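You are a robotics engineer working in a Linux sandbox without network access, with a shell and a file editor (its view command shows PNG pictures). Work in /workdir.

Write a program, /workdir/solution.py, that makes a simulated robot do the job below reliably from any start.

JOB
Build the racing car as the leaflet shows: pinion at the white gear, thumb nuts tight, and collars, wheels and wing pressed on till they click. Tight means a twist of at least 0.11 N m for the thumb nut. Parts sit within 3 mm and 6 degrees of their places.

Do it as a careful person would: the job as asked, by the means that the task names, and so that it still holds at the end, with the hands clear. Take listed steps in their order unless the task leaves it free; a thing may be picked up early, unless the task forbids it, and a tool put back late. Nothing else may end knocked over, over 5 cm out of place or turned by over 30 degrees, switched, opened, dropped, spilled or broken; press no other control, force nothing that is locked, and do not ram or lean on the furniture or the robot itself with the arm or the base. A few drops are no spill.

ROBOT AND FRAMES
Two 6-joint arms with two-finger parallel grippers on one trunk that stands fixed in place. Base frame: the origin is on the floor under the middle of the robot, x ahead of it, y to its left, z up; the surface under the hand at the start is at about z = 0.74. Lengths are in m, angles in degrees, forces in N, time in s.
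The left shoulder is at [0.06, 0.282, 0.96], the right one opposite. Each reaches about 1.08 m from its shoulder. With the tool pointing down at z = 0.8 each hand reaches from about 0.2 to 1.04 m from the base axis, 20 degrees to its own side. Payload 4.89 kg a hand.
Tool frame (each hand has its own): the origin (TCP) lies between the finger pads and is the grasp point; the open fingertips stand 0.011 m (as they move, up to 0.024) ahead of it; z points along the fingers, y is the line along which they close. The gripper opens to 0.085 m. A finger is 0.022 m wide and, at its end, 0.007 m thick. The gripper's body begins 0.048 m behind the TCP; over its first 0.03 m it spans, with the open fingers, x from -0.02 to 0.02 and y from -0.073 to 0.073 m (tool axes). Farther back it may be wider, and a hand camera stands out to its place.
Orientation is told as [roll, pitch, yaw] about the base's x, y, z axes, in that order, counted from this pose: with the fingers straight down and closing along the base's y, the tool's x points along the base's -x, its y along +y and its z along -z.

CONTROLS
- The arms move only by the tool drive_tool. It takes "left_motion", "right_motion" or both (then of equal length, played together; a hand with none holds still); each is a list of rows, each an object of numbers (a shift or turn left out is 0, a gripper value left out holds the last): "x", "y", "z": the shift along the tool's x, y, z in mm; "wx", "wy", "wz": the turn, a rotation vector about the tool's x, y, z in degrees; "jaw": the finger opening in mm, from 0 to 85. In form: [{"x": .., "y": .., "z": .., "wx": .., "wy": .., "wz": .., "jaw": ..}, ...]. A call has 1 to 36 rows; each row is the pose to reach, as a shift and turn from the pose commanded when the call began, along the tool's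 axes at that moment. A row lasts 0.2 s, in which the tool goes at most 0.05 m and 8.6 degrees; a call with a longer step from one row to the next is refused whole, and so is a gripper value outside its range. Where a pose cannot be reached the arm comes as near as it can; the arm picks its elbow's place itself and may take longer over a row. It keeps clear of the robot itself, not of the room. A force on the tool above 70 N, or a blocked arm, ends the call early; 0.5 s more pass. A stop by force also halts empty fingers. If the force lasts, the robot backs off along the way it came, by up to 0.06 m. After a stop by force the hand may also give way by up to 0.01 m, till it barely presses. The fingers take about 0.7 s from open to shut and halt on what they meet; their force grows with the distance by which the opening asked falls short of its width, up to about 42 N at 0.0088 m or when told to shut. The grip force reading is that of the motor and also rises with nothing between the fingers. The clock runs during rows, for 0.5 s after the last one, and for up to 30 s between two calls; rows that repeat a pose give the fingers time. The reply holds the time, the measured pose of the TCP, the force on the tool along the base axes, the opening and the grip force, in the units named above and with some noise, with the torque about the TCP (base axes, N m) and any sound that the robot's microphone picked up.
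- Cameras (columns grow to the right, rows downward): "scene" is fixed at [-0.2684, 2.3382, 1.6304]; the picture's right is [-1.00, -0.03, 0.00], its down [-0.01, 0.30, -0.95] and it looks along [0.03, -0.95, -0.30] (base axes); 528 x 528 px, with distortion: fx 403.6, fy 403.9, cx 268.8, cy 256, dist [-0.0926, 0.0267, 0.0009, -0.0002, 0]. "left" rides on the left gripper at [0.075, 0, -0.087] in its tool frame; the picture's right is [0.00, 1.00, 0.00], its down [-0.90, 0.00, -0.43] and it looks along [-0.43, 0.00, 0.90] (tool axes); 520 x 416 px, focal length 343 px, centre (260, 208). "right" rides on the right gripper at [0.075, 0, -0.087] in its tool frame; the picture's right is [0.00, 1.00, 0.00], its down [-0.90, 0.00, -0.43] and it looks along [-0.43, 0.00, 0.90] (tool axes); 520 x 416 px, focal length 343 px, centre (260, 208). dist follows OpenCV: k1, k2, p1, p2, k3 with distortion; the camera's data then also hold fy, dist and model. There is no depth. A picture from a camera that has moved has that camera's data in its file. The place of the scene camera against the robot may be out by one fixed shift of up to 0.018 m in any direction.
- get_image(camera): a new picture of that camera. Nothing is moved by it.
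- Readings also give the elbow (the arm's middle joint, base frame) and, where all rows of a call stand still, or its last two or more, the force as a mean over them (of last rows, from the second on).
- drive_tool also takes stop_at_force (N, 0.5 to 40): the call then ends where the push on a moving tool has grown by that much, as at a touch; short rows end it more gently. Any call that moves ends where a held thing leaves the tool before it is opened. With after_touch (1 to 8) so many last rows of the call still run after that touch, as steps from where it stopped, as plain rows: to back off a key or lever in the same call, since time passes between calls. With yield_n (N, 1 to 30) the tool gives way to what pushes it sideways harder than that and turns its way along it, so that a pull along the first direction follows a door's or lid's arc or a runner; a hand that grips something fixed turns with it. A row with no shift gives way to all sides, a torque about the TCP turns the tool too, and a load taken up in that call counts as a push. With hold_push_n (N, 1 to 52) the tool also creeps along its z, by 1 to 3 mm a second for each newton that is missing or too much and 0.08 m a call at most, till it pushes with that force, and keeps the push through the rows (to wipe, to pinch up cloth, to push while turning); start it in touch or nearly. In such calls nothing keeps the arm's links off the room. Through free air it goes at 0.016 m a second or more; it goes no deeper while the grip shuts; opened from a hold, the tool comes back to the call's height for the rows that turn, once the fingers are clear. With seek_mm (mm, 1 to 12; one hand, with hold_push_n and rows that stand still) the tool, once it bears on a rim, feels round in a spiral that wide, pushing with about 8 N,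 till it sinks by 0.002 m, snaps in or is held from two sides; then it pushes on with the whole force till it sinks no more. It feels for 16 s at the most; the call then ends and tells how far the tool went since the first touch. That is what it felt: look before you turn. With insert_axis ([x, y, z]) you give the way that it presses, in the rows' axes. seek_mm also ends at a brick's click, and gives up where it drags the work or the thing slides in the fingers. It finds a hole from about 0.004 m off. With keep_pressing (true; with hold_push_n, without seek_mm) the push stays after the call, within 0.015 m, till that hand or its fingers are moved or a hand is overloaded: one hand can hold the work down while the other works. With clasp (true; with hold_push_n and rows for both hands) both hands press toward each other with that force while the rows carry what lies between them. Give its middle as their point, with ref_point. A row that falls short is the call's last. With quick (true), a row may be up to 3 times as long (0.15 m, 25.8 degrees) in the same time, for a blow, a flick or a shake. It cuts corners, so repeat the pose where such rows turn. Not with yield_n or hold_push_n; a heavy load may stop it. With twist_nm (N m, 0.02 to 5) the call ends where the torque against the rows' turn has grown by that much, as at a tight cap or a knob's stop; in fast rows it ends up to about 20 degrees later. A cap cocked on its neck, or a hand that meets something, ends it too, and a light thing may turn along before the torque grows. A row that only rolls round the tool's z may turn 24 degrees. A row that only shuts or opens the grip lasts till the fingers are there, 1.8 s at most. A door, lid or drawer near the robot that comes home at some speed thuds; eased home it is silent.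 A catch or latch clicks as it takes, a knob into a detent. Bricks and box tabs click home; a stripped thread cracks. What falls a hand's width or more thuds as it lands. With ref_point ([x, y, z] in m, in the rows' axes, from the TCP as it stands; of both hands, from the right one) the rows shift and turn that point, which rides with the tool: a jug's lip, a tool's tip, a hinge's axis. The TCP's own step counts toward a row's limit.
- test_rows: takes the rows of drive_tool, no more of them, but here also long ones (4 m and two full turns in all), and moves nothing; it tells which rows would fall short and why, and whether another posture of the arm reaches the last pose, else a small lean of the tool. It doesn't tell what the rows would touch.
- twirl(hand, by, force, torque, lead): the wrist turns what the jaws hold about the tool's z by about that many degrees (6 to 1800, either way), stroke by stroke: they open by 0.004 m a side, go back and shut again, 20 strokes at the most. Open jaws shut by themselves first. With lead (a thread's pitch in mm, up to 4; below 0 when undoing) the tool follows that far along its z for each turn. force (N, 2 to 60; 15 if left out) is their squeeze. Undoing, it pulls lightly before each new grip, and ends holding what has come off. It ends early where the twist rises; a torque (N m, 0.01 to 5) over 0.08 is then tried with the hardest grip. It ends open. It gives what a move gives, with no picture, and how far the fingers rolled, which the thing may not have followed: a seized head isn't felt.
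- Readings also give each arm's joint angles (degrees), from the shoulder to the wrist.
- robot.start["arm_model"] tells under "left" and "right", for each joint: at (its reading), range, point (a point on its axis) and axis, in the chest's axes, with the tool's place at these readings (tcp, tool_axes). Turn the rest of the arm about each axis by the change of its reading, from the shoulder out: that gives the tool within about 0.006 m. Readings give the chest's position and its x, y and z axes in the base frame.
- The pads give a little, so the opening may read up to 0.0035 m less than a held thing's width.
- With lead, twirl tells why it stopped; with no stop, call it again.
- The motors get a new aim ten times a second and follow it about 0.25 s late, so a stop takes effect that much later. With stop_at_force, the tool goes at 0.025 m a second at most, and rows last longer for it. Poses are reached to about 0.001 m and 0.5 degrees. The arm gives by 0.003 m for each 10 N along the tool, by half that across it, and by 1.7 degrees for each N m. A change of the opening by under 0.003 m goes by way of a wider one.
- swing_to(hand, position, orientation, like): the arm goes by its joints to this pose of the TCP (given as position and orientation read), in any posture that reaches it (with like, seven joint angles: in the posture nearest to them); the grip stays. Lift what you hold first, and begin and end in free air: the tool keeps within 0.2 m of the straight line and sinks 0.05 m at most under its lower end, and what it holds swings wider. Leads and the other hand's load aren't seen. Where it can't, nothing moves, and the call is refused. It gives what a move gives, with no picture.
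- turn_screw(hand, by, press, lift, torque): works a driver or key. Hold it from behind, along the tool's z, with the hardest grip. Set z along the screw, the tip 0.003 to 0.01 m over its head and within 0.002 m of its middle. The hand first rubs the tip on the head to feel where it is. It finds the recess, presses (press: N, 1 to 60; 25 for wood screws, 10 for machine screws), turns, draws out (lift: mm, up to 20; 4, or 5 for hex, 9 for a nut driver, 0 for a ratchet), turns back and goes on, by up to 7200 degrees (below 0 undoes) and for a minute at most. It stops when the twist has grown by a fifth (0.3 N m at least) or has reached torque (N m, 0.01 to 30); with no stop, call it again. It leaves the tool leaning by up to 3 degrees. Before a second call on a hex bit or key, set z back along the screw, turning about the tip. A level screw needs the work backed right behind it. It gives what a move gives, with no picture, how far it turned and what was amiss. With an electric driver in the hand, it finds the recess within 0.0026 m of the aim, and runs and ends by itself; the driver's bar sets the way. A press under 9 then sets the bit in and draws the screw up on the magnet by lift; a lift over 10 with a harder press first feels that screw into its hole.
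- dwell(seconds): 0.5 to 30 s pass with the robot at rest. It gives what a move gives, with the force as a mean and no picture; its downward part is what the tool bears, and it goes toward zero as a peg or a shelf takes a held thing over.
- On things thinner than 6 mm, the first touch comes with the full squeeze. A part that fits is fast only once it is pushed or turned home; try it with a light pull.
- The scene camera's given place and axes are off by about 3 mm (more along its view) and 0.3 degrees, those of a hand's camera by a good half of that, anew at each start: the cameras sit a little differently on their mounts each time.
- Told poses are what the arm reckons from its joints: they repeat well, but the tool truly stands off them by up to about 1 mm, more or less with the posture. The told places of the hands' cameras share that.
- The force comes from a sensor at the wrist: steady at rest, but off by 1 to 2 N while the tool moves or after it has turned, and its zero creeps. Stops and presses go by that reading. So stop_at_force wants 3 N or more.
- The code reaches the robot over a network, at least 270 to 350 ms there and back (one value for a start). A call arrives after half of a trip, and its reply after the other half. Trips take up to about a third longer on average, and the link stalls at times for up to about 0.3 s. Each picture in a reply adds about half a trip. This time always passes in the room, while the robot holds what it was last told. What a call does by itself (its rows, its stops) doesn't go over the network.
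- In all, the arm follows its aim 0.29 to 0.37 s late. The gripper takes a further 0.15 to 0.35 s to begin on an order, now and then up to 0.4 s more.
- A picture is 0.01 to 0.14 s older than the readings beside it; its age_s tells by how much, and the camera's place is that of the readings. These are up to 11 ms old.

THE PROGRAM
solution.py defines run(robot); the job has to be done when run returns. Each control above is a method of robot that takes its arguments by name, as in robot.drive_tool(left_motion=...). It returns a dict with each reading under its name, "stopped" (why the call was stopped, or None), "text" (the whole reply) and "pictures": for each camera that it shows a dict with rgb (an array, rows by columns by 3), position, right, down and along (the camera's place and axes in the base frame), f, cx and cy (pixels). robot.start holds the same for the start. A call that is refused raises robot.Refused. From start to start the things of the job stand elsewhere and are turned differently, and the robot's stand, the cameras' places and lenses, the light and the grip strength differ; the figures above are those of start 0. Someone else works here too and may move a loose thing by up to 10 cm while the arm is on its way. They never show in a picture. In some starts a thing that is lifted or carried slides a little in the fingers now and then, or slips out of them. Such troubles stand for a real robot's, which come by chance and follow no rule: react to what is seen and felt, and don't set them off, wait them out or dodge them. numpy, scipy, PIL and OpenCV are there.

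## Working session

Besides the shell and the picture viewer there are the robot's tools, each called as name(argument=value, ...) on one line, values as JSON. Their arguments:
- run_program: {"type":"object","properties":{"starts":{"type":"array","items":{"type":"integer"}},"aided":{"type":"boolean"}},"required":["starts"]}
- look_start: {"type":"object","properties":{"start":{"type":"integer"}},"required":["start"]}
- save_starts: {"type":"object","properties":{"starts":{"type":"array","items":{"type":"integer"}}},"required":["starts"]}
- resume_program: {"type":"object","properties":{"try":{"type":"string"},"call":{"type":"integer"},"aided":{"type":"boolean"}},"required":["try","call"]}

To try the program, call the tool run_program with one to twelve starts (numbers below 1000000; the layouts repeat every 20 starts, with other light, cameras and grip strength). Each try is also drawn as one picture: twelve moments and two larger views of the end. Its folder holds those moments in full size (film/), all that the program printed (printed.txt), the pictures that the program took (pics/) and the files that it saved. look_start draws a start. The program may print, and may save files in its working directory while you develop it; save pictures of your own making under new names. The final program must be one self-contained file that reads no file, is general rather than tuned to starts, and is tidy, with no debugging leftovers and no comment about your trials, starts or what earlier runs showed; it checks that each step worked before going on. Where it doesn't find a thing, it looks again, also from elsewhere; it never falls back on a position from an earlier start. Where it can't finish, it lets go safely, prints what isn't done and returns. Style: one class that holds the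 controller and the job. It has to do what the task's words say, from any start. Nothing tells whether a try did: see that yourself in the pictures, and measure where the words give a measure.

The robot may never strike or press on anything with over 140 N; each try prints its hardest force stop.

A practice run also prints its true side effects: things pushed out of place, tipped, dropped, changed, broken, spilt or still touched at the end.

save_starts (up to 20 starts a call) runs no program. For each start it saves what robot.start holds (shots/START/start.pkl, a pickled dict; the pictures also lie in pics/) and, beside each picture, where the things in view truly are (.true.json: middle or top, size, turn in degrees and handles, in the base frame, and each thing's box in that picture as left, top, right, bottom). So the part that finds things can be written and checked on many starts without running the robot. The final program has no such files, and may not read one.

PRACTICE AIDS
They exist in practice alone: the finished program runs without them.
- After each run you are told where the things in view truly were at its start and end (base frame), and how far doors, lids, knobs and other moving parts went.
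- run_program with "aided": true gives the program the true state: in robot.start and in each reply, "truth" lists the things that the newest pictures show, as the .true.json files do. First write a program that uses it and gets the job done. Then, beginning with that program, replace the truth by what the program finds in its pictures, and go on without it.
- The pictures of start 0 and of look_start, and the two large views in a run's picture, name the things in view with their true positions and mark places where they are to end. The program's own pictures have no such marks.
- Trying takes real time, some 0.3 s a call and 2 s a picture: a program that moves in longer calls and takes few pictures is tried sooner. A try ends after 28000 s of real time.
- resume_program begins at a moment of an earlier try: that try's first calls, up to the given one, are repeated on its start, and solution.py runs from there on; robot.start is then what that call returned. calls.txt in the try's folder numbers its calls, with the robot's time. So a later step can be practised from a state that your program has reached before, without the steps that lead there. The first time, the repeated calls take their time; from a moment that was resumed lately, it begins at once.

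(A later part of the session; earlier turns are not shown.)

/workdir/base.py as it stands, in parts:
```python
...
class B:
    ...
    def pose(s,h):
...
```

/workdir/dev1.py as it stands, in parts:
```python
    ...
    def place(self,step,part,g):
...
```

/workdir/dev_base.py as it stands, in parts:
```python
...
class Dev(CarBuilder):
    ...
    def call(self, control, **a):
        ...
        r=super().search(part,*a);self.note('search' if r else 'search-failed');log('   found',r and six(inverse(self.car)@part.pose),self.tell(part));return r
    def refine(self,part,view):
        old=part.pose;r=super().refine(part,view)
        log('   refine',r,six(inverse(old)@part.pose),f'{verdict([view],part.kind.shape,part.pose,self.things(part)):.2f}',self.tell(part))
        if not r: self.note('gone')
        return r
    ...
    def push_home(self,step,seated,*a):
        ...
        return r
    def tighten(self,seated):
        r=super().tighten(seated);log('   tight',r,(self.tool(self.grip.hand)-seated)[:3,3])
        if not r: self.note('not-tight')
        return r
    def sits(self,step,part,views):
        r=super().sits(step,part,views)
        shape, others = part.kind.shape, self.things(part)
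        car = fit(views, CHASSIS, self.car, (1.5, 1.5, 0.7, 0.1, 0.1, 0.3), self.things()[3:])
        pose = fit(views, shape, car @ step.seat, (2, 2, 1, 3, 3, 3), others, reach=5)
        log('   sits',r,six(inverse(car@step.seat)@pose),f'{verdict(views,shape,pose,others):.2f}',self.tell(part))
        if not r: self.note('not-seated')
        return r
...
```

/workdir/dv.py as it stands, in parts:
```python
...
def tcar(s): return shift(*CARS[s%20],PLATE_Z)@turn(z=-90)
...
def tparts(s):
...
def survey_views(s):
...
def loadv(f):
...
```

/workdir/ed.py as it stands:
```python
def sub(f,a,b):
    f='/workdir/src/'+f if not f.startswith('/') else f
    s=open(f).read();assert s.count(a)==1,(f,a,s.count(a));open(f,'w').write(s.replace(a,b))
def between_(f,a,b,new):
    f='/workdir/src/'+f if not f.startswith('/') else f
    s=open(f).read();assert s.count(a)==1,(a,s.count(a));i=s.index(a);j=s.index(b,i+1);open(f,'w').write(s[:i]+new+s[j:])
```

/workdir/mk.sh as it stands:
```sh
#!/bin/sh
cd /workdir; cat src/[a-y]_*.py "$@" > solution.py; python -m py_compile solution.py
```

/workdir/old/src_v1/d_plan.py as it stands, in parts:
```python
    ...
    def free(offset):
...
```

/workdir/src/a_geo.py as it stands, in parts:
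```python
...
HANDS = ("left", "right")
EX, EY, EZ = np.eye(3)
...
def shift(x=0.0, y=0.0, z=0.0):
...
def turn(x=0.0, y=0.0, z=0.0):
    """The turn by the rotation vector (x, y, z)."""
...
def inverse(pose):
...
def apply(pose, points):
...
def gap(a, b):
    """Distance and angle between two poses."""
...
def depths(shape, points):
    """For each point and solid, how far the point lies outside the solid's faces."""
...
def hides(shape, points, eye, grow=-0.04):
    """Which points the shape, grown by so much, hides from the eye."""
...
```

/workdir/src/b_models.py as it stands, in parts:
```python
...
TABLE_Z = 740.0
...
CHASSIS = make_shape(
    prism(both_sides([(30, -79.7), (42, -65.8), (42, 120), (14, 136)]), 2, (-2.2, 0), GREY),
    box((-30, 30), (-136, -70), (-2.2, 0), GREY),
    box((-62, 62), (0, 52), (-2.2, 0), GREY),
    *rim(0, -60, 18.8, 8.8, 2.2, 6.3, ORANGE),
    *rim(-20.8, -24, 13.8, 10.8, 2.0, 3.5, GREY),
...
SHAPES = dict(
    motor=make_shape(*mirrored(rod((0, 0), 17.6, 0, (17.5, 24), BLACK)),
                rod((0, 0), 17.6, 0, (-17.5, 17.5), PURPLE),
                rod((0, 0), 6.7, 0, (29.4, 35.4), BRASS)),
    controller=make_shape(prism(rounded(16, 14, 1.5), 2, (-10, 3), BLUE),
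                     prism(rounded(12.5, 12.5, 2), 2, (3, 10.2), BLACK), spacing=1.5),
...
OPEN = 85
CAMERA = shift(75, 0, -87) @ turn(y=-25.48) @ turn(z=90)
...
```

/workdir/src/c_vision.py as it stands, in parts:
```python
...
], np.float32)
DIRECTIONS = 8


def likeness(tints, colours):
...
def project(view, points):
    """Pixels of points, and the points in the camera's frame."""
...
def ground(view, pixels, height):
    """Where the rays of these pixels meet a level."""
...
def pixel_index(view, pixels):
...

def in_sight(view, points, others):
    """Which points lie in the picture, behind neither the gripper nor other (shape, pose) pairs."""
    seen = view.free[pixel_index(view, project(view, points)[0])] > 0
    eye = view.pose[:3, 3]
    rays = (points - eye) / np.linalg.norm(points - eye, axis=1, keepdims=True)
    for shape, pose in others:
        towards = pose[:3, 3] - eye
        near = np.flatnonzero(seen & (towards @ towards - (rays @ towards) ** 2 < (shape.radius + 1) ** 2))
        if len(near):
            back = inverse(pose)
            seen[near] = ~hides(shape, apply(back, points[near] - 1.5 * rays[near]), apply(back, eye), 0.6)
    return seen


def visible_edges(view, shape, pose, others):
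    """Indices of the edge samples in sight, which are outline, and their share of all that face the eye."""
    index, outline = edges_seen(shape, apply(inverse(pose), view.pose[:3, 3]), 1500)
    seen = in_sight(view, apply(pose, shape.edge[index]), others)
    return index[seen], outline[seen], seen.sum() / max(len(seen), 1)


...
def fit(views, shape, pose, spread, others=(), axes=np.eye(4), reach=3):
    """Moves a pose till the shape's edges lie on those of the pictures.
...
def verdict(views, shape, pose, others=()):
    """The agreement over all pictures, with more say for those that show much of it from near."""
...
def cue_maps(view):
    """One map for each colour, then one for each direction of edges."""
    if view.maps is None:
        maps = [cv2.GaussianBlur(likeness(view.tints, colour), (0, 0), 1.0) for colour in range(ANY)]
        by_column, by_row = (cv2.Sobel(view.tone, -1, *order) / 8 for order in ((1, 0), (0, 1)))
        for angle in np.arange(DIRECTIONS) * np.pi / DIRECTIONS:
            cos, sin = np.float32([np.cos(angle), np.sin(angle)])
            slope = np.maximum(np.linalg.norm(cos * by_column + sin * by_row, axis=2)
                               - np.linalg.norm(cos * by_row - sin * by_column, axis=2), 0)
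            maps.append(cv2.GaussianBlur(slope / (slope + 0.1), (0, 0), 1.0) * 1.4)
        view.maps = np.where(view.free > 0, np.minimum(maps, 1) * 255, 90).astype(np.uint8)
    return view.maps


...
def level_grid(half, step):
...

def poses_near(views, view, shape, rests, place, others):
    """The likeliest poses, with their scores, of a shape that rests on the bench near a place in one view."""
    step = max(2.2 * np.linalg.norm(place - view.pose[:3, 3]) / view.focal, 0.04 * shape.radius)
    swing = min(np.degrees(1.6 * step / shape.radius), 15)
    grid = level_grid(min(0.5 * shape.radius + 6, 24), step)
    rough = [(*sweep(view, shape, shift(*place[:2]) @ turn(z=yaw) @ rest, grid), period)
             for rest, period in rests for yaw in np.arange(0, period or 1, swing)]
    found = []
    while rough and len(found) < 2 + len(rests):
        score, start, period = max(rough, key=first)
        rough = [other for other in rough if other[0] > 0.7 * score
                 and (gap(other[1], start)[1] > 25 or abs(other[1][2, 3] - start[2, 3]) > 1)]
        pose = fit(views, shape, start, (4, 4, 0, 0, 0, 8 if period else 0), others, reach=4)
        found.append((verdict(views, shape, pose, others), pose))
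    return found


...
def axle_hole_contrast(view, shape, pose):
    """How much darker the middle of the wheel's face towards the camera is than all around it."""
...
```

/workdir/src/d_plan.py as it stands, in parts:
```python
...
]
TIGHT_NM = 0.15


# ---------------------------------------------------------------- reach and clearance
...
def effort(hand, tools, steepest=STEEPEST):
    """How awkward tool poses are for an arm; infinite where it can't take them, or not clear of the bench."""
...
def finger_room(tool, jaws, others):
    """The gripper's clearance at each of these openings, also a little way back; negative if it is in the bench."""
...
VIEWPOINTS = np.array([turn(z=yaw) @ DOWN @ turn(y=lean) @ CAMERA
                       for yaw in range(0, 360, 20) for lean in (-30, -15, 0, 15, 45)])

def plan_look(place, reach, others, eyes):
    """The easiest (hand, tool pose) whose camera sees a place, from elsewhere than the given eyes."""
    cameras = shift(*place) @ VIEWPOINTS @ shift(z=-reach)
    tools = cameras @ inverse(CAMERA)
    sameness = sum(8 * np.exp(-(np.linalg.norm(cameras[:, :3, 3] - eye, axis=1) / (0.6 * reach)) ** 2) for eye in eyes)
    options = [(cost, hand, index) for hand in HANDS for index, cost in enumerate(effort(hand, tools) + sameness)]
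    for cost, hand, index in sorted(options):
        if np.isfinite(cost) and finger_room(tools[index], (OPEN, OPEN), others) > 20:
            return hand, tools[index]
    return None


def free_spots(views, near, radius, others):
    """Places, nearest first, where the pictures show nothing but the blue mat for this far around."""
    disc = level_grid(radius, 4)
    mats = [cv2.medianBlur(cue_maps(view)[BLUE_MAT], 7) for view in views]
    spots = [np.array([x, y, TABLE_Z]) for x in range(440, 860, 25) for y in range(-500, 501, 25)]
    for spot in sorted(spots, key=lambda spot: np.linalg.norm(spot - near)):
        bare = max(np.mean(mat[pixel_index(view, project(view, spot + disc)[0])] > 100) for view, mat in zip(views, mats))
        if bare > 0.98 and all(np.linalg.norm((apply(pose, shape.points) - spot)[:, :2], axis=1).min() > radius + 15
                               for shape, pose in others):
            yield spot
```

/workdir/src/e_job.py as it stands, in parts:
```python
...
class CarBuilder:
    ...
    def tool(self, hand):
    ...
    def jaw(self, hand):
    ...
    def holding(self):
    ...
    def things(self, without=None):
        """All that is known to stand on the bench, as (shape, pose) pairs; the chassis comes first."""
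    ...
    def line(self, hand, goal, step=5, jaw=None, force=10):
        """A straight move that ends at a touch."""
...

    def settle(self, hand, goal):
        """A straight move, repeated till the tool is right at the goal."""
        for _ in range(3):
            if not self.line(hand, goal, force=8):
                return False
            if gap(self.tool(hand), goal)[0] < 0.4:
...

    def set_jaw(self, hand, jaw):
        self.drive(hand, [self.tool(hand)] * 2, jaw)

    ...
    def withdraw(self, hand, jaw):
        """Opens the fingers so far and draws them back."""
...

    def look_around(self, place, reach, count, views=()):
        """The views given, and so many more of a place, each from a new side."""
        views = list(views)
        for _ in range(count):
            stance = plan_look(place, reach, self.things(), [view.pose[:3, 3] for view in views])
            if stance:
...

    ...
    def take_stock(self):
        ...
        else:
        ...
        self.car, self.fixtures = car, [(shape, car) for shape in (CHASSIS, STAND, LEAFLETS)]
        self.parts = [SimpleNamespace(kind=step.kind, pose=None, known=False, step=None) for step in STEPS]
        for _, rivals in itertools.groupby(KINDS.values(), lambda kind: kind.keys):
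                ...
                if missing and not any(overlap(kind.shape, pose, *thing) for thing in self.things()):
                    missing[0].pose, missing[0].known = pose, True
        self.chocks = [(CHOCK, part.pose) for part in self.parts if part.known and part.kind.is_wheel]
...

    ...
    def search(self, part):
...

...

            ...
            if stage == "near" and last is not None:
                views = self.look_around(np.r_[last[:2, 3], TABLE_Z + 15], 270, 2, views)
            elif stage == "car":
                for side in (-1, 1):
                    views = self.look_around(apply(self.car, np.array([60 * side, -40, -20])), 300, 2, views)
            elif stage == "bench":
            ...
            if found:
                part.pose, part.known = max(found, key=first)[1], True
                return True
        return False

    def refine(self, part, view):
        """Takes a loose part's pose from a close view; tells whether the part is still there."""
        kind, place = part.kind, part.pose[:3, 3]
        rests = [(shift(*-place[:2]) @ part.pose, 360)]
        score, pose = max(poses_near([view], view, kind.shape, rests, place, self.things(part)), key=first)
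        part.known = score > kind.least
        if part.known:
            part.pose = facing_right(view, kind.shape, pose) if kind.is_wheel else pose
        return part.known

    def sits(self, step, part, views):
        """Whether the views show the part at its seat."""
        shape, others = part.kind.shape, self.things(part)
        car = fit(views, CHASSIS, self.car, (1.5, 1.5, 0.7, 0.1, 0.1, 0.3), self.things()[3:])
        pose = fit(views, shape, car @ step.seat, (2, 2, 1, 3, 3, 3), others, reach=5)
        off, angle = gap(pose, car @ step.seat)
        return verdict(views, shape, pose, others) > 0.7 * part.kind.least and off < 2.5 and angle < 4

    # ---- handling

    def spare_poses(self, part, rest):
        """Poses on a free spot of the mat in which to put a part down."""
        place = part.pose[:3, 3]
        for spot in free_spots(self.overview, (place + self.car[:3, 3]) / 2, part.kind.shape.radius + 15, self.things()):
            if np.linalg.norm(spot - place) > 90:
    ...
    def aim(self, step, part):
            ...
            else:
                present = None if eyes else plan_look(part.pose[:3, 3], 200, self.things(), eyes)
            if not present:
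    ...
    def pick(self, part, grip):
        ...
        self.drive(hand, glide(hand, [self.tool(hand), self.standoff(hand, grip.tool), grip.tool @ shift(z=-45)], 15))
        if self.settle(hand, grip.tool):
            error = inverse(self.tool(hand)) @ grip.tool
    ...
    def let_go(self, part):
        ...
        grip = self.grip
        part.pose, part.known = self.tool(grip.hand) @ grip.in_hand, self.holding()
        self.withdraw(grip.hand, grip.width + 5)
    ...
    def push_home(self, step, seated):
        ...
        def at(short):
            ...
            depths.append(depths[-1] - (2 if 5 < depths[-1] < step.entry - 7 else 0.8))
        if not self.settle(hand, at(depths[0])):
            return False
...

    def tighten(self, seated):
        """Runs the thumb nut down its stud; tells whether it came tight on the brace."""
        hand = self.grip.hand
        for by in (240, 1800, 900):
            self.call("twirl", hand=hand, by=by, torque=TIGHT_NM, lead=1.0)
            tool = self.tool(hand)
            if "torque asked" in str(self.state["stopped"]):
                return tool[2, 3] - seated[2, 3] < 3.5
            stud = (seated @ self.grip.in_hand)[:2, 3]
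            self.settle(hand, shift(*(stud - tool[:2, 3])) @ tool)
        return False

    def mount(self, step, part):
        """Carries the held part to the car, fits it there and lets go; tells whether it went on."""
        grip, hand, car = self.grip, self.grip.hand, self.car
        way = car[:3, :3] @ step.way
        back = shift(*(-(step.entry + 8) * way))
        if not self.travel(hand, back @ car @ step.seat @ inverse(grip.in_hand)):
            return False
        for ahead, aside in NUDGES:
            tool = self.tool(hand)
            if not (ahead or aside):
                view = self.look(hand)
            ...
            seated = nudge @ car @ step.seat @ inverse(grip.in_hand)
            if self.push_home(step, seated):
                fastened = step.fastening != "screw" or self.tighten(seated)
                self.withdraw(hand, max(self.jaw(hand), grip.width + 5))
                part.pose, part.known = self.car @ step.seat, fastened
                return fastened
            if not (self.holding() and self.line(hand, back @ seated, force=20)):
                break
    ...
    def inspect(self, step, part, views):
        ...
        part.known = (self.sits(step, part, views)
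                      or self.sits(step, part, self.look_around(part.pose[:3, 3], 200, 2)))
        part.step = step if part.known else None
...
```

View /workdir/o.png

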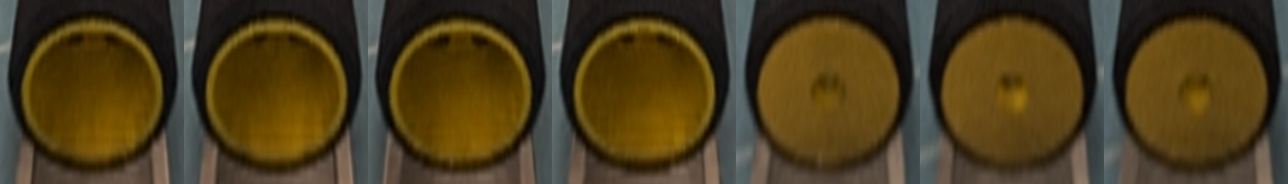

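```bash
cd /workdir && cat > t8.py <<'E'
from dv import *
def prof(view,shape,pose,others):
    face=np.sign(apply(inverse(pose),view.pose[:3,3])[0])*shape.corners[:,0].max()
    disc=level_grid(13,1)[:,::-1]
    ring=apply(pose,disc[np.linalg.norm(disc,axis=1)>5.5]+face*EX)
    seen=in_sight(view,ring,others)
    if seen.mean()<.9: return None
    b=np.log(view.tone[pixel_index(view,project(view,ring[seen])[0])].sum(1))
    g=np.mgrid[-23:23:.5,-23:23:.5];P=np.dstack([0*g[0]+face,g[1],-g[0]])
    px=project(view,apply(pose,P))[0].astype(np.float32)
    im=cv2.remap(view.rgb[:,:,::-1],px,None,cv2.INTER_CUBIC)
    e=apply(inverse(pose),view.pose[:3,3])-face*EX;cs=abs(e[0])/np.linalg.norm(e)
    return np.ptp(np.percentile(b,(10,90))),im,cs,face,np.linalg.norm(e)
out=[]
for s in range(20):
    vs=survey_views(s);tp=tparts(s)
    th=[(CHASSIS,tcar(s))]+[(SHAPES[k],P) for k,P in tp]
    for k,P in tp:
        if k in('narrow','wide'):
            o=[t for t in th if t[1] is not P]
            for v in vs:
                if not in_sight(v,P[None,:3,3],o)[0]: continue
                Q=fit([v],SHAPES[k],P,(2,2,0,0,0,1),o)
                r=prof(v,SHAPES[k],Q,o)
                if r and r[2]>.2: out.append((*r,s,k))
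pickle.dump(out,open('t8.pkl','wb'))
for sg in(-1,1):
  for lo,hi in((.2,.3),(.3,.45),(.45,1)):
    a=np.array([o[0] for o in out if o[3]*sg>0 and lo<o[2]<hi]);print(sg,lo,len(a),np.percentile(a,(0,5,25,50,75,95,100)) if len(a) else '')
E
python t8.py
```

```text
-1 0.2 4 [0.13 0.13 0.15 0.17 0.2  0.23 0.24]
-1 0.3 3 [0.15 0.15 0.16 0.17 0.2  0.22 0.22]
-1 0.45 17 [0.13 0.13 0.15 0.16 0.2  0.21 0.22]
1 0.2 39 [0.14 0.19 0.25 0.36 0.55 0.75 0.82]
1 0.3 43 [0.22 0.23 0.38 0.51 0.66 0.87 0.91]
1 0.45 10 [0.4  0.48 0.63 0.74 0.86 0.97 1.  ]
```

```bash
cd /workdir && cat > t9.py <<'E'
from dv import *
out=pickle.load(open('t8.pkl','rb'))
f=[o for o in out if o[3]<0];d=sorted([o for o in out if o[3]>0 and o[2]>.3],key=first)
def lab(o):
    im=o[1].copy();cv2.putText(im,f'{o[0]:.2f} {o[2]:.2f} {o[6][0]}',(0,10),0,.35,(255,255,255));return im
cv2.imwrite('o.png',np.vstack([np.hstack([lab(o) for o in l]) for l in (f[:12],f[12:24],d[:12],d[12:48:3])]))
E
python t9.py
```

```text
(no output)
```

View /workdir/o.png

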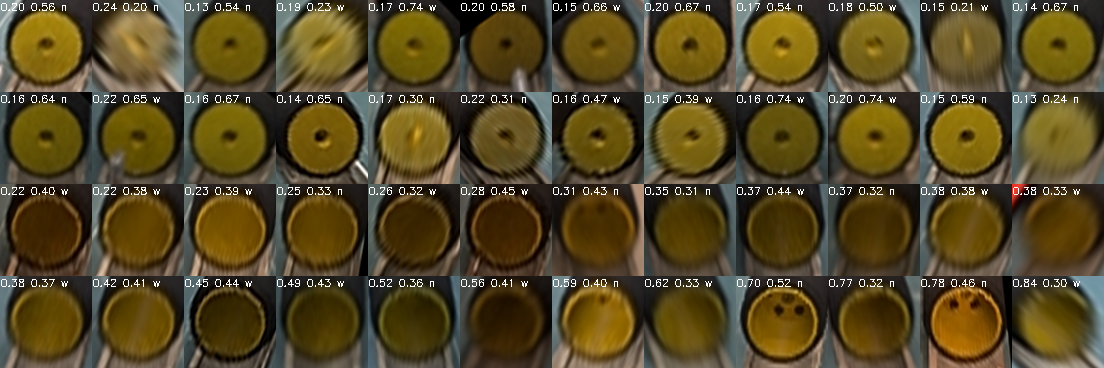

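```bash
cd /workdir && python - <<'E'
from ed import *
between_('c_vision.py','def axle_hole_contrast','def find_in_hand','''def axle_hole_contrast(view, shape, pose):
    """How many times rougher the middle of the wheel's face towards the camera looks than the rest of it."""
    face = np.sign(apply(inverse(pose), view.pose[:3, 3])[0]) * shape.corners[:, 0].max()
    disc = level_grid(11, 0.5)[:, ::-1]
    brightness = np.log(view.tone[pixel_index(view, project(view, apply(pose, disc + face * EX))[0])].sum(1) + 0.1)
    _, y, z = disc.T
    middle, around = np.hypot(y, z) < 3.5, np.hypot(y, z) > 6
    terms = np.c_[np.ones(len(y)), y, z, y * y, y * z, z * z]
    rough = (brightness - terms @ np.linalg.lstsq(terms[around], brightness[around], rcond=None)[0]) ** 2
    return np.sqrt(rough[middle].mean() / (rough[around].mean() + 0.015 ** 2))


def facing_right(view, shape, pose):
    """The wheel's pose with its x pointing from the flat face, which has the axle hole, to the dished one."""
    from_flat_side = apply(inverse(pose), view.pose[:3, 3])[0] < 0
    return pose if from_flat_side == (axle_hole_contrast(view, shape, pose) > 2.5) else pose @ turn(z=180)


''')
E
cat > t8.py <<'E'
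from dv import *
out=[]
for r,ns in (('010_start6',(40,46,54,60,43,49,57)),('009_start0',(194,213,232,251))):
    for n in ns:
        v=loadv(f'runs/{r}/v{n:03d}.pkl')
        c=[(p[0],p[1]) for p in v.d['parts'] if p[0] in('narrow','wide') and p[1] is not None]
        k,P=min(c,key=lambda c:np.linalg.norm(c[1][:3,3]-v.d['tool'][:3,3]))
        P=fit([v],SHAPES[k],P,(4,4,0,0,0,8),reach=5)
        print(n,k,round(axle_hole_contrast(v,SHAPES[k],P),2))
for s in range(20):
    vs=survey_views(s);tp=tparts(s)
    th=[(CHASSIS,tcar(s))]+[(SHAPES[k],P) for k,P in tp]
    for k,P in tp:
        if k in('narrow','wide'):
            o=[t for t in th if t[1] is not P]
            for v in vs:
                if not in_sight(v,P[None,:3,3],o)[0]: continue
                Q=fit([v],SHAPES[k],P,(2,2,0,0,0,1),o)
                if visible_edges(v,SHAPES[k],Q,o)[2]<.95: continue
                e=apply(inverse(Q),v.pose[:3,3]);cs=(abs(e[0])-15)/np.linalg.norm(e)
                if cs>.2: out.append((axle_hole_contrast(v,SHAPES[k],Q),0,cs,np.sign(e[0]),s,k))
for sg in(-1,1):
  for lo,hi in((.2,.3),(.3,.45),(.45,1)):
    a=np.array([o[0] for o in out if o[3]*sg>0 and lo<o[2]<hi]);print(sg,lo,len(a),np.percentile(a,(0,5,25,50,75,95,100)) if len(a) else '')
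E
python t8.py
```

```text
40 narrow 0.64
46 narrow 0.88
54 narrow 0.89
60 narrow 0.87
43 narrow 9.34
49 narrow 8.77
57 narrow 6.76
194 narrow 1.08
213 narrow 0.63
232 wide 1.02
251 wide 0.77
-1 0.2 5 [3.32 3.32 3.34 3.6  4.01 4.1  4.12]
-1 0.3 0 
-1 0.45 4 [ 7.76  9.2  14.97 18.39 21.3  25.84 26.98]
1 0.2 37 [0.55 0.77 0.99 1.27 1.59 1.82 1.91]
1 0.3 40 [0.47 0.49 0.87 1.11 1.29 1.76 2.07]
1 0.45 6 [0.66 0.7  0.87 0.95 0.98 1.24 1.33]
```

```bash
cd /workdir && for s in 0 8 16; do echo S$s; awk '/== nut/{f=1} f' runs/010_start$s/log.txt | head -34 | tail -24 | cut -c1-330; done; grep -h twirl runs/009_start0/log.txt runs/009_start0/printed.txt | cut -c1-400
```

```text
S0
     #135 t=318.3 drive r 2  p=[194.2  -6.3  -2.3] F=[-0.1 -0.6 -0.1] w=17.6 
     #136 t=320.5 drive r 6 [14] p=[193.2  -5.9  20.6] F=[ 0.1  0.1 -0.4] w=17.6 
     #137 t=323.8 drive r 11  p=[55.  25.6 66.6] F=[-0.3  0.5  1.3] w=17.6 
     #138 photo right
   find_in_hand [-0.1 -0.  -0. ] [ 0.  -0.1  0. ] 0.46
   push at [-0.3  0.1 -0.1] true-est [-0.6  0.1 -0.1] yaw 65.0/-90.1 tilt 0
     #139 t=326.2 drive r 3 [8] p=[55.1 25.8 60.9] F=[ 0.2  0.  -0.4] w=17.6 
     #140 t=327.7 drive r 2 [8] p=[55.2 25.7 62. ] F=[-0.1 -0.2 -0.3] w=17.6 
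     #141 t=329.1 drive r 2 [8] p=[55.3 25.8 62. ] F=[0.3 0.1 0.3] w=17.6 
     #142 t=332.7 drive r 20 [4] p=[54.8 25.7 54.5] F=[ 0.  -0.4  0.6] w=17.6 {'stopped': 'touch row 14', 'stopped in row 14 (right hand)': "the force on the tool changed by as much as was asked; the commanded pose now lies on the row's line, as far along as the tool got"}
   pushed True off [-0.1 -0.1  5.5]
     #143 t=351.8 twirl r 0 [240, 0.15, 1.0] p=[54.2 25.8 54. ] F=[-0.9  0.2  0.7] w=26.4 {'fingers rolled': 240.0, 'strokes': 3}
     #144 t=353.2 drive r 2 [8] p=[54.2 25.8 54. ] F=[0.1 0.2 0. ] w=26.4 
     #145 t=354.6 drive r 2 [8] p=[55. 27. 54.] F=[-0.3 -0.6 -0.1] w=26.4 
     #146 t=356.1 drive r 2 [8] p=[55.1 25.7 54.2] F=[0.1 0.2 0.1] w=26.4 
     #147 t=421.2 twirl r 0 [1800, 0.15, 1.0] p=[54.7 26.6 51.6] F=[-0.1  0.   1.2] w=27.6 {'fingers rolled': 1010.0, 'strokes': 7}
     #148 t=422.6 drive r 2 [8] p=[54.7 26.6 51.6] F=[-0.2  0.   0.3] w=27.6 
     #149 t=424.1 drive r 2 [8] p=[54.6 25.8 51.6] F=[ 0.4 -0.1  0.1] w=27.6 
     #150 t=487.2 twirl r 0 [900, 0.15, 1.0] p=[54.5 26.7 50. ] F=[ 0.1 -0.4  0.1] w=26.4 {'fingers rolled': 900.0, 'strokes': 6}
     #151 t=488.6 drive r 2 [8] p=[54.2 25.6 50.2] F=[ 0.2  0.5 -0.1] w=26.4 
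     #152 t=490.1 drive r 2 [8] p=[55.5 25.6 49.8] F=[0.2 0.1 0. ] w=26.4 
     #153 t=491.5 drive r 2 [8] p=[54.7 26.9 50. ] F=[-0.2  0.2  0. ] w=26.4 
   tight False [1.1 0.2 1. ]
  !! not-tight
S8
     #150 t=335.6 drive r 2  p=[164.3 139.7  -0. ] F=[-0.2  0.  -0.4] w=17.3 
     #151 t=337.8 drive r 6 [14] p=[164.9 140.9  21.8] F=[ 0.3  0.  -0.2] w=17.3 
     #152 t=341.6 drive r 14  p=[54.3 26.3 68.4] F=[ 0.3 -1.1  1.7] w=17.3 
     #153 photo right
   find_in_hand [-0.2 -0.  -0. ] [-0. -0.  0.] 0.48
   push at [ 0.3  0.5 -0. ] true-est [ 0.5 -0.3 -0.4] yaw -180.0/-90.0 tilt 0
     #154 t=343.9 drive r 3 [8] p=[55.3 27.3 62.6] F=[-0.6  0.   0.4] w=17.3 
     #155 t=345.3 drive r 2 [8] p=[55.1 26.5 62.6] F=[-0.3 -0.2 -0.6] w=17.3 
     #156 t=348.4 drive r 20 [4] p=[55.3 26.7 56.6] F=[0.1 0.  0.7] w=17.3 {'stopped': 'touch row 11', 'stopped in row 11 (right hand)': "the force on the tool changed by as much as was asked; the commanded pose now lies on the row's line, as far along as the tool got"}
   pushed True off [ 0.2 -0.2  6.3]
     #157 t=367.3 twirl r 0 [240, 0.15, 1.0] p=[55.2 26.8 56.4] F=[-0.2 -1.1  1.1] w=28.1 {'fingers rolled': 240.0, 'strokes': 3}
     #158 t=368.7 drive r 2 [8] p=[55.2 26.8 56.3] F=[0.1 0.2 0.2] w=28.1 
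     #159 t=432.9 twirl r 0 [1800, 0.15, 1.0] p=[55.2 26.9 55.3] F=[-0.2 -1.7  2.1] w=27.5 {'fingers rolled': 1010.0, 'strokes': 7}
     #160 t=434.4 drive r 2 [8] p=[55.2 26.9 55.3] F=[0.2 0.  0.1] w=27.5 
     #161 t=497.2 twirl r 0 [900, 0.15, 1.0] p=[55.8 26.8 53. ] F=[ 0.1 -0.1  0.4] w=27.5 {'fingers rolled': 900.0, 'strokes': 6}
     #162 t=498.6 drive r 2 [8] p=[55.8 26.8 53. ] F=[-0.1 -0.3 -0.2] w=27.5 
     #163 t=500.0 drive r 2 [8] p=[54.7 26.7 52.9] F=[ 0.1 -0.4 -0.4] w=27.5 
     #164 t=501.4 drive r 2 [8] p=[55.7 26.4 53.4] F=[-0.2  0.1 -0.2] w=27.5 
   tight False [-0.5 -0.6  3.1]
  !! not-tight
     #165 t=502.8 drive r 2  p=[55.5 26.3 53.2] F=[-0.1  0.3  0. ] w=27.5 
     #166 t=505.2 drive r 7 [10] p=[55.7 26.  77.8] F=[ 0.   0.1 -0.1] w=27.5 
     #167 t=506.8 drive r 3  p=[ 54.3  25.9 118.5] F=[-0.2  0.1 -0.5] w=27.5 
     #168 t=512.7 drive r 24  p=[ 94.  -83.2 231.6] F=[ 0.6  2.7 -3.4] w=85.1 
S16
     #146 t=328.3 drive r 2  p=[268.3 176.2  -1.6] F=[ 0.  -0.1  0.3] w=17.1 
     #147 t=330.4 drive r 6 [14] p=[269.1 176.1  21.1] F=[ 0.3  0.5 -0.8] w=17.1 
     #148 t=334.6 drive r 16  p=[55.1 25.6 66.7] F=[-0.6  0.5 -0.6] w=17.1 
     #149 photo right
   find_in_hand [ 0.4 -0.   0.1] [-0.   0.1  0. ] 0.50
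   push at [-0.3 -0.4 -0.2] true-est [1.  0.3 0.7] yaw -148.0/-89.5 tilt 0
     #150 t=336.9 drive r 3 [8] p=[55.5 27.  61.5] F=[-0.4 -0.2 -0.2] w=17.1 
     #151 t=338.2 drive r 2 [8] p=[54.4 27.  61.5] F=[0.3 0.  0. ] w=17.1 
     #152 t=339.6 drive r 2 [8] p=[54.6 26.  60.6] F=[ 0.3  0.1 -0.1] w=17.1 
     #153 t=342.4 drive r 20 [4] p=[54.7 26.5 57.5] F=[-0.4 -0.5 -0.1] w=17.1 {'stopped': 'touch row 10', 'stopped in row 10 (right hand)': "the force on the tool changed by as much as was asked; the commanded pose now lies on the row's line, as far along as the tool got"}
   pushed False off [ 0.1 -0.2  8.7]
  !! jam
     #154 t=343.9 drive r 3 [20] p=[53.5 26.9 67.3] F=[-0.1  0.  -1.2] w=17.1 
     #155 photo right
   find_in_hand [ 0. -0.  0.] [ 0.   0.1 -0. ] 0.44
   push at [-0.2 -0.2 -0.2] true-est [ 0.9 -0.3  0.1] yaw -149.0/-90.0 tilt 0
     #156 t=346.2 drive r 3 [8] p=[55.7 27.4 61.2] F=[0.2 0.3 0.7] w=17.1 
     #157 t=347.5 drive r 2 [8] p=[54.6 26.6 61.4] F=[ 0.2 -0.6  0.2] w=17.1 
     #158 t=350.8 drive r 20 [4] p=[54.6 26.8 55. ] F=[-0.8 -0.1  0.9] w=17.1 {'stopped': 'touch row 12', 'stopped in row 12 (right hand)': "the force on the tool changed by as much as was asked; the commanded pose now lies on the row's line, as far along as the tool got"}
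   pushed True off [-0.1 -0.1  6.2]
     #159 t=369.5 twirl r 0 [240, 0.15, 1.0] p=[54.3 26.1 54.1] F=[-1.5  0.5 -0.3] w=27.6 {'fingers rolled': 240.0, 'strokes': 3}
     #160 t=370.8 drive r 2 [8] p=[54.3 26.1 54.1] F=[0.1 0.  0. ] w=27.6 
     #161 t=372.2 drive r 2 [8] p=[55.4 25.9 54.2] F=[ 0.5 -0.4  0.1] w=27.6 
     #162 t=373.6 drive r 2 [8] p=[54.1 24.9 54.2] F=[ 0.1 -0.4  0. ] w=27.6 
   #111 t=336.8 twirl r 0 {'hand': 'right', 'by': 720, 'force': 15, 'torque': 0.14, 'lead': 0.8} p=[55.  26.  53.3] F=[0.2, -0.3, -0.6] M=[0.05, 0.02, -0.01] w=26.4 g=0.1 {'fingers rolled': 720.0, 'strokes': 6}
   #113 t=391.7 twirl r 0 {'hand': 'right', 'by': 720, 'force': 15, 'torque': 0.14, 'lead': 0.8} p=[54.2 26.9 51.3] F=[-0.2, 0.3, -0.2] M=[-0.05, -0.04, -0.01] w=26.4 g=0.1 {'fingers rolled': 720.0, 'strokes': 6}
   #115 t=454.3 twirl r 0 {'hand': 'right', 'by': 720, 'force': 15, 'torque': 0.14, 'lead': 0.8} p=[54.8 26.3 49.7] F=[-0.1, 0.7, -0.2] M=[-0.1, 0.0, -0.02] w=26.4 g=0.2 {'stopped': 'the twist at the wrist rose to the torque asked for', 'fingers rolled': 710.0, 'strokes': 7}
   #131 t=535.3 twirl r 0 {'hand': 'right', 'by': 720, 'force': 15, 'torque': 0.14, 'lead': 0.8} p=[-55.4  25.5  53.2] F=[-0.3, -0.3, -0.2] M=[0.04, -0.04, 0.0] w=26.4 g=0.1 {'fingers rolled': 720.0, 'strokes': 6}
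   #133 t=590.5 twirl r 0 {'hand': 'right', 'by': 720, 'force': 15, 'torque': 0.14, 'lead': 0.8} p=[-55.3  26.   52. ] F=[-0.1, -0.3, -0.5] M=[0.04, -0.02, -0.01] w=26.4 g=0.1 {'fingers rolled': 720.0, 'strokes': 6}
   #135 t=652.7 twirl r 0 {'hand': 'right', 'by': 720, 'force': 15, 'torque': 0.14, 'lead': 0.8} p=[-54.9  26.   50.9] F=[-0.4, -0.5, -0.1] M=[0.07, -0.05, -0.01] w=26.4 g=0.1 {'stopped': 'the twist at the wrist rose to the torque asked for', 'fingers rolled': 700.0, 'strokes': 7}grep: runs/009_start0/log.txt: No such file or directory
```

```bash
cd /workdir && python - <<'E'
from ed import *
# wheel facing
between_('c_vision.py','def facing_right','def find_in_hand','''def facing_right(views, shape, pose, others):
    """The wheel's pose with its x pointing from the flat face, which has the axle hole, to the dished one.

    None if no view shows a face well.
    """
    votes = []
    for view in views:
        eye = apply(inverse(pose), view.pose[:3, 3])
        if abs(eye[0]) - 15 > 0.25 * np.linalg.norm(eye) and visible_edges(view, shape, pose, others)[2] > 0.8:
            votes.append((eye[0] < 0) == (axle_hole_contrast(view, shape, pose) > 2.8))
    return pose @ turn(z=180 * (np.mean(votes) < 0.5)) if votes else None


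''')
between_('c_vision.py','def in_sight','def visible_edges','''def unhidden(points, eye, others):
    """Which points none of the other (shape, pose) pairs hides from the eye."""
    seen = np.ones(len(points), bool)
    rays = (points - eye) / np.linalg.norm(points - eye, axis=1, keepdims=True)
    for shape, pose in others:
        towards = pose[:3, 3] - eye
        near = np.flatnonzero(seen & (towards @ towards - (rays @ towards) ** 2 < (shape.radius + 1) ** 2))
        if len(near):
            back = inverse(pose)
            seen[near] = ~hides(shape, apply(back, points[near] - 1.5 * rays[near]), apply(back, eye), 0.6)
    return seen


def in_sight(view, points, others):
    """Which points lie in the picture, behind neither the gripper nor other things."""
    seen = view.free[pixel_index(view, project(view, points)[0])] > 0
    seen[seen] = unhidden(points[seen], view.pose[:3, 3], others)
    return seen


''')
sub('c_vision.py','''def poses_near(views, view, shape, rests, place, others):
    """The likeliest poses, with their scores, of a shape that rests on the bench near a place in one view."""
''','''def veiled(view, place, radius, others):
    """The view with neutral cues wherever other things hide the level around a place."""
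    middle, local = project(view, place)
    half = int(min(radius * view.focal / max(local[2], 50), 200))
    pixels = (middle + np.mgrid[-half:half:2, -half:half:2].reshape(2, -1).T).round()
    hidden = np.zeros_like(view.free)
    hidden[pixel_index(view, pixels)] = ~unhidden(ground(view, pixels, place[2]), view.pose[:3, 3], others)
    maps = np.where(cv2.dilate(hidden, np.ones((5, 5))), np.uint8(NEUTRAL), cue_maps(view))
    return SimpleNamespace(**{**vars(view), "maps": maps})


def poses_near(views, view, shape, rests, place, others):
    """The likeliest poses, with their scores, of a shape that rests on the bench near a place in one view."""
    view = veiled(view, place, shape.radius + 25, others)
''')
sub('c_vision.py','np.minimum(maps, 1) * 255, 90)','np.minimum(maps, 1) * 255, NEUTRAL)')
sub('c_vision.py','DIRECTIONS = 8\n','DIRECTIONS = 8\nNEUTRAL = 90\n')
between_('d_plan.py','def plan_look','def free_spots','''def plan_look(place, reach, others, eyes):
    """The easiest (hand, tool pose) whose camera has a clear sight of a place, from elsewhere than the given eyes."""
    cameras = shift(*place) @ VIEWPOINTS @ shift(z=-reach)
    tools = cameras @ inverse(CAMERA)
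    sameness = sum(8 * np.exp(-(np.linalg.norm(cameras[:, :3, 3] - eye, axis=1) / (0.6 * reach)) ** 2) for eye in eyes)
    options = [(cost, hand, index) for hand in HANDS for index, cost in enumerate(effort(hand, tools) + sameness)]
    best = np.inf, None
    for cost, hand, index in sorted(options):
        if cost >= best[0]:
            break
        cost += 14 * np.mean(~unhidden(place + level_grid(16, 8), cameras[index, :3, 3], others))
        if cost < best[0] and finger_room(tools[index], (OPEN, OPEN), others) > 20:
            best = cost, (hand, tools[index])
    return best[1]


''')
E
cat t4.py; grep -n "photo\|refine\|==\|grip\|!!" runs/010_start6/log.txt | cut -c1-200 | head -50
```

```text
from dv import *
for s in map(int,sys.argv[1:]):
    t0=time.time();b=CarBuilder(SimpleNamespace(start={}));vs=survey_views(s)
    def sv(o): b.overview=vs
    b.survey=sv;b.take_stock();tp=tparts(s);out=f'{s}:'
    for p in b.parts:
        if not p.known: out+=f' MISSING {p.kind.name}';continue
        per=p.kind.rests[0][1]
        d,a=min(gap(p.pose,P) for kk,P in tp if kk==p.kind.name);a=abs((a+per/2)%per-per/2) if per else 0
        if d>4 or a>5: out+=f' {p.kind.name}({d:.0f},{a:.0f})'
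    print(out,f'{time.time()-t0:.0f}s',flush=True)
2:     #2 photo left
4:     #4 photo left
6:     #6 photo left
8:     #8 photo left
11:     #11 photo right
13:     #13 photo right
15:     #15 photo right
17:     #17 photo right
20:== motor
22:     #20 photo left
23:   refine True [ 0.9  1.7  0.   0.  -0.  -0.1] 0.51 true-est [-0.1  0.8  0.4] yaw -19.0/-19.0 tilt 0
24:   grip left cost 5.9 w 35.5 slant 7 relay False cam [-1.  0. -0.] [-0.   0.  19.8]
31:     #27 photo left
42:     #35 photo left
44:== controller
46:     #37 photo left
47:   refine True [  1.7  -4.4   0.    0.   -0.  164.8] 0.35 true-est [-4.1  1.7  0. ] yaw 32.0/-163.0 tilt 0
50:     #40 photo right
52:   refine True [  -0.7   -0.4   -0.    -0.    -0.  -179.8] 0.81 true-est [-0.2  0.6  0.1] yaw 9.0/-80.5 tilt 90
55:     #43 photo left
57:   refine True [ -1.2  -0.2  -0.    0.   -0.  179.9] 0.74 true-est [ 0.3 -0.6  0.1] yaw 9.0/99.4 tilt 90
60:     #46 photo right
62:   refine True [  -1.2    0.1   -0.    -0.    -0.  -179.9] 0.81 true-est [0.2 0.6 0.1] yaw 9.0/-80.6 tilt 90
65:     #49 photo left
67:   refine True [ -1.    0.1  -0.    0.   -0.  179.8] 0.73 true-est [ 0.2 -0.3  0.1] yaw 9.0/99.3 tilt 90
69:     #51 photo left
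70:   refine True [   0.9   -1.2   -0.    -0.    -0.  -177.9] 0.36 true-est [-2.9  0.8  0. ] yaw 32.0/19.1 tilt 0
73:     #54 photo right
75:   refine True [  -0.7   -0.1    0.    -0.    -0.  -179.8] 0.82 true-est [0.  0.3 0.1] yaw 9.0/-80.6 tilt 90
78:     #57 photo left
80:   refine True [ -0.9  -0.1  -0.    0.   -0.  179.9] 0.74 true-est [ 0.2 -0.5  0.1] yaw 9.0/99.3 tilt 90
83:     #60 photo right
85:   refine True [  -0.9    0.1   -0.    -0.    -0.  -179.8] 0.81 true-est [0.2 0.4 0.1] yaw 9.0/-80.5 tilt 90
88:     #63 photo left
90:   refine True [ -1.   -0.   -0.    0.    0.  179.6] 0.73 true-est [ 0.4 -0.6  0.1] yaw 9.0/99.1 tilt 90
92:     #65 photo left
93:   refine True [ -1.1   0.4  -0.   -0.    0.  -87.8] 0.37 true-est [-1.7  0.8  0. ] yaw 32.0/-68.6 tilt 0
96:     #68 photo right
98:   refine True [  -1.4   -0.4   -0.    -0.    -0.  -179.6] 0.82 true-est [-0.2  0.8  0.1] yaw 9.0/-80.4 tilt 90
101:     #71 photo left
103:   refine True [ -1.3  -0.3  -0.    0.   -0.  179.9] 0.73 true-est [ 0.3 -0.4  0.1] yaw 9.0/99.4 tilt 90
106:     #74 photo right
108:   refine True [  -1.3   -0.2   -0.    -0.    -0.  -179.9] 0.81 true-est [-0.   0.9  0.1] yaw 9.0/-80.4 tilt 90
111:     #77 photo left
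113:   refine True [ -1.7   0.4  -0.    0.    0.  179.8] 0.73 true-est [-0.2 -0.9  0.1] yaw 9.0/99.4 tilt 90
115:     #79 photo left
116:   refine True [-0.7 -0.5 -0.   0.  -0.   1.5] 0.34 true-est [-1.   0.4  0. ] yaw 32.0/-67.1 tilt 0
119:     #82 photo right
121:   refine True [  -1.6    0.5    0.    -0.    -0.  -179.9] 0.82 true-est [-0.   0.8  0.1] yaw 9.0/-80.6 tilt 90
124:     #85 photo left
```

```bash
cd /workdir && python - <<'E'
from ed import *
between_('c_vision.py','def facing_right','def find_in_hand','''def facing_right(views, shape, pose, expected, others):
    """The wheel's pose with its x pointing from the flat face, which has the axle hole, to the dished one."""
    votes = 0.1 * pose[:3, 0] @ expected[:3, 0]
    for view in views:
        eye = apply(inverse(pose), view.pose[:3, 3])
        if abs(eye[0]) - 15 > 0.25 * np.linalg.norm(eye) and visible_edges(view, shape, pose, others)[2] > 0.8:
            flat_side = axle_hole_contrast(view, shape, pose) > 2.8
            votes += (1 if flat_side == (eye[0] < 0) else -1) * 300 / np.linalg.norm(eye)
    return pose if votes > 0 else pose @ turn(z=180)


''')
between_('e_job.py','    def settle','    def set_jaw','')
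between_('e_job.py','    def refine','    def sits','''    def refine(self, part, view):
        """Takes a loose part's pose from a close view, helped by earlier ones if it is partly hidden.

        Tells whether the part is still there.
        """
        kind, shape, place, others = part.kind, part.kind.shape, part.pose[:3, 3], self.things(part)
        found = poses_near([view], view, shape, [(shift(*-place[:2]) @ part.pose, 360)], place, others)
        score, pose = max(found, key=first)
        views = [view] + (part.views if gap(pose, part.pose)[0] < 9 else [])
        if visible_edges(view, shape, pose, others)[2] < 0.75:
            poses = [fit(views, shape, start, (2, 2, 0, 0, 0, 4), others) for start in (part.pose, pose)]
            pose = max(poses, key=lambda pose: verdict(views, shape, pose, others))
        part.known = score > kind.least
        if part.known:
            self.locate(part, pose, views)
        return part.known

    def locate(self, part, pose, views):
        """Notes where a loose part lies, and the views that show it there."""
        if part.kind.is_wheel:
            pose = facing_right(views, part.kind.shape, pose, part.pose if part.known else pose, self.things(part))
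        part.pose, part.known, part.views = pose, True, views

''')
sub('e_job.py','pose=None, known=False, step=None)','pose=None, known=False, views=[], step=None)')
sub('e_job.py','missing[0].pose, missing[0].known = pose, True','self.locate(missing[0], pose, self.overview)')
sub('e_job.py','''                part.pose, part.known = max(found, key=first)[1], True
''','''                self.locate(part, max(found, key=first)[1], views)
''')
sub('e_job.py','present = None if eyes else plan_look(part.pose[:3, 3], 200, self.things(), eyes)','present = None if eyes else plan_look(part.pose[:3, 3], 200, self.things(part), eyes)')
sub('e_job.py','if self.settle(hand, grip.tool):','if self.line(hand, grip.tool, force=8):')
sub('e_job.py','if not self.settle(hand, at(depths[0])):','if not self.line(hand, at(depths[0]), force=8):')
sub('e_job.py','part.pose, part.known = self.tool(grip.hand) @ grip.in_hand, self.holding()','part.pose, part.known, part.views = self.tool(grip.hand) @ grip.in_hand, self.holding(), []')
sub('e_job.py','''    def look_around(self, place, reach, count, views=()):
        """The views given, and so many more of a place, each from a new side."""
        views = list(views)
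        for _ in range(count):
            stance = plan_look(place, reach, self.things(), [view.pose[:3, 3] for view in views])''','''    def look_around(self, part, place, reach, views=()):
        """The views given, and two more, each from a new side, of a place where the part may be."""
        views = list(views)
        for _ in range(2):
            stance = plan_look(place, reach, self.things(part), [view.pose[:3, 3] for view in views])''')
sub('e_job.py','self.look_around(np.r_[last[:2, 3], TABLE_Z + 15], 270, 2, views)','self.look_around(part, np.r_[last[:2, 3], TABLE_Z + 15], 270, views)')
sub('e_job.py','self.look_around(apply(self.car, np.array([60 * side, -40, -20])), 300, 2, views)','self.look_around(part, apply(self.car, np.array([60 * side, -40, -20])), 300, views)')
sub('e_job.py','self.look_around(part.pose[:3, 3], 200, 2)','self.look_around(part, part.pose[:3, 3], 200)')
between_('e_job.py','    def tighten','    def mount','''    def tighten(self, seated):
        """Runs the thumb nut down its stud; tells whether it came tight on the brace, and else takes it off."""
        hand, rolled = self.grip.hand, 0
        stud, top = (seated @ self.grip.in_hand)[:2, 3], self.tool(hand)[2, 3]
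        for by in (240, 900, 900, 900, 900, 900):
            self.call("twirl", hand=hand, by=by, torque=TIGHT_NM, lead=PITCH)
            rolled += self.state.get("fingers rolled", 0)
            height = max(top - PITCH * rolled / 360, seated[2, 3] + 1)
            if "torque asked" in str(self.state["stopped"]):
                if height < seated[2, 3] + 3:
                    return True
                break
            centred = shift(*(np.r_[stud, height] - self.tool(hand)[:3, 3])) @ self.tool(hand)
            if gap(self.tool(hand), centred)[0] > 0.9:
                self.line(hand, shift(z=5) @ centred)
                self.line(hand, centred, force=6)
        for _ in range(4):
            if not self.holding():
                self.call("twirl", hand=hand, by=-900, torque=2 * TIGHT_NM, lead=-PITCH)
        return False

''')
sub('e_job.py','''            if self.push_home(step, seated):
                fastened = step.fastening != "screw" or self.tighten(seated)
                self.withdraw(hand, max(self.jaw(hand), grip.width + 5))
                part.pose, part.known = self.car @ step.seat, fastened
                return fastened
''','''            if self.push_home(step, seated) and (step.fastening != "screw" or self.tighten(seated)):
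                self.withdraw(hand, max(self.jaw(hand), grip.width + 5))
                part.pose, part.known = self.car @ step.seat, True
                return True
''')
sub('d_plan.py','TIGHT_NM = 0.15\n','TIGHT_NM = 0.15\nPITCH = 0.8\n')
E
./mk.sh dev_base.py; (python t4.py 0 2 4 6 8 10 12 14 16 18 > t4a.txt 2>&1 &); python t4.py 1 3 5 7 9 11 13 15 17 19 > t4b.txt 2>&1; sleep 15; cat t4a.txt t4b.txt
```

```text
0: 14s
2: 19s
4: 14s
6: 17s
8: 14s
10: receiver(1,179) 13s
12: 14s
14: 14s
16: 16s
18: 19s
1: 17s
3: 14s
5: 15s
7: receiver(1,178) 16s
9: 14s
11: 17s
13: 11s
15: 17s
17: 15s
19: 14s
```

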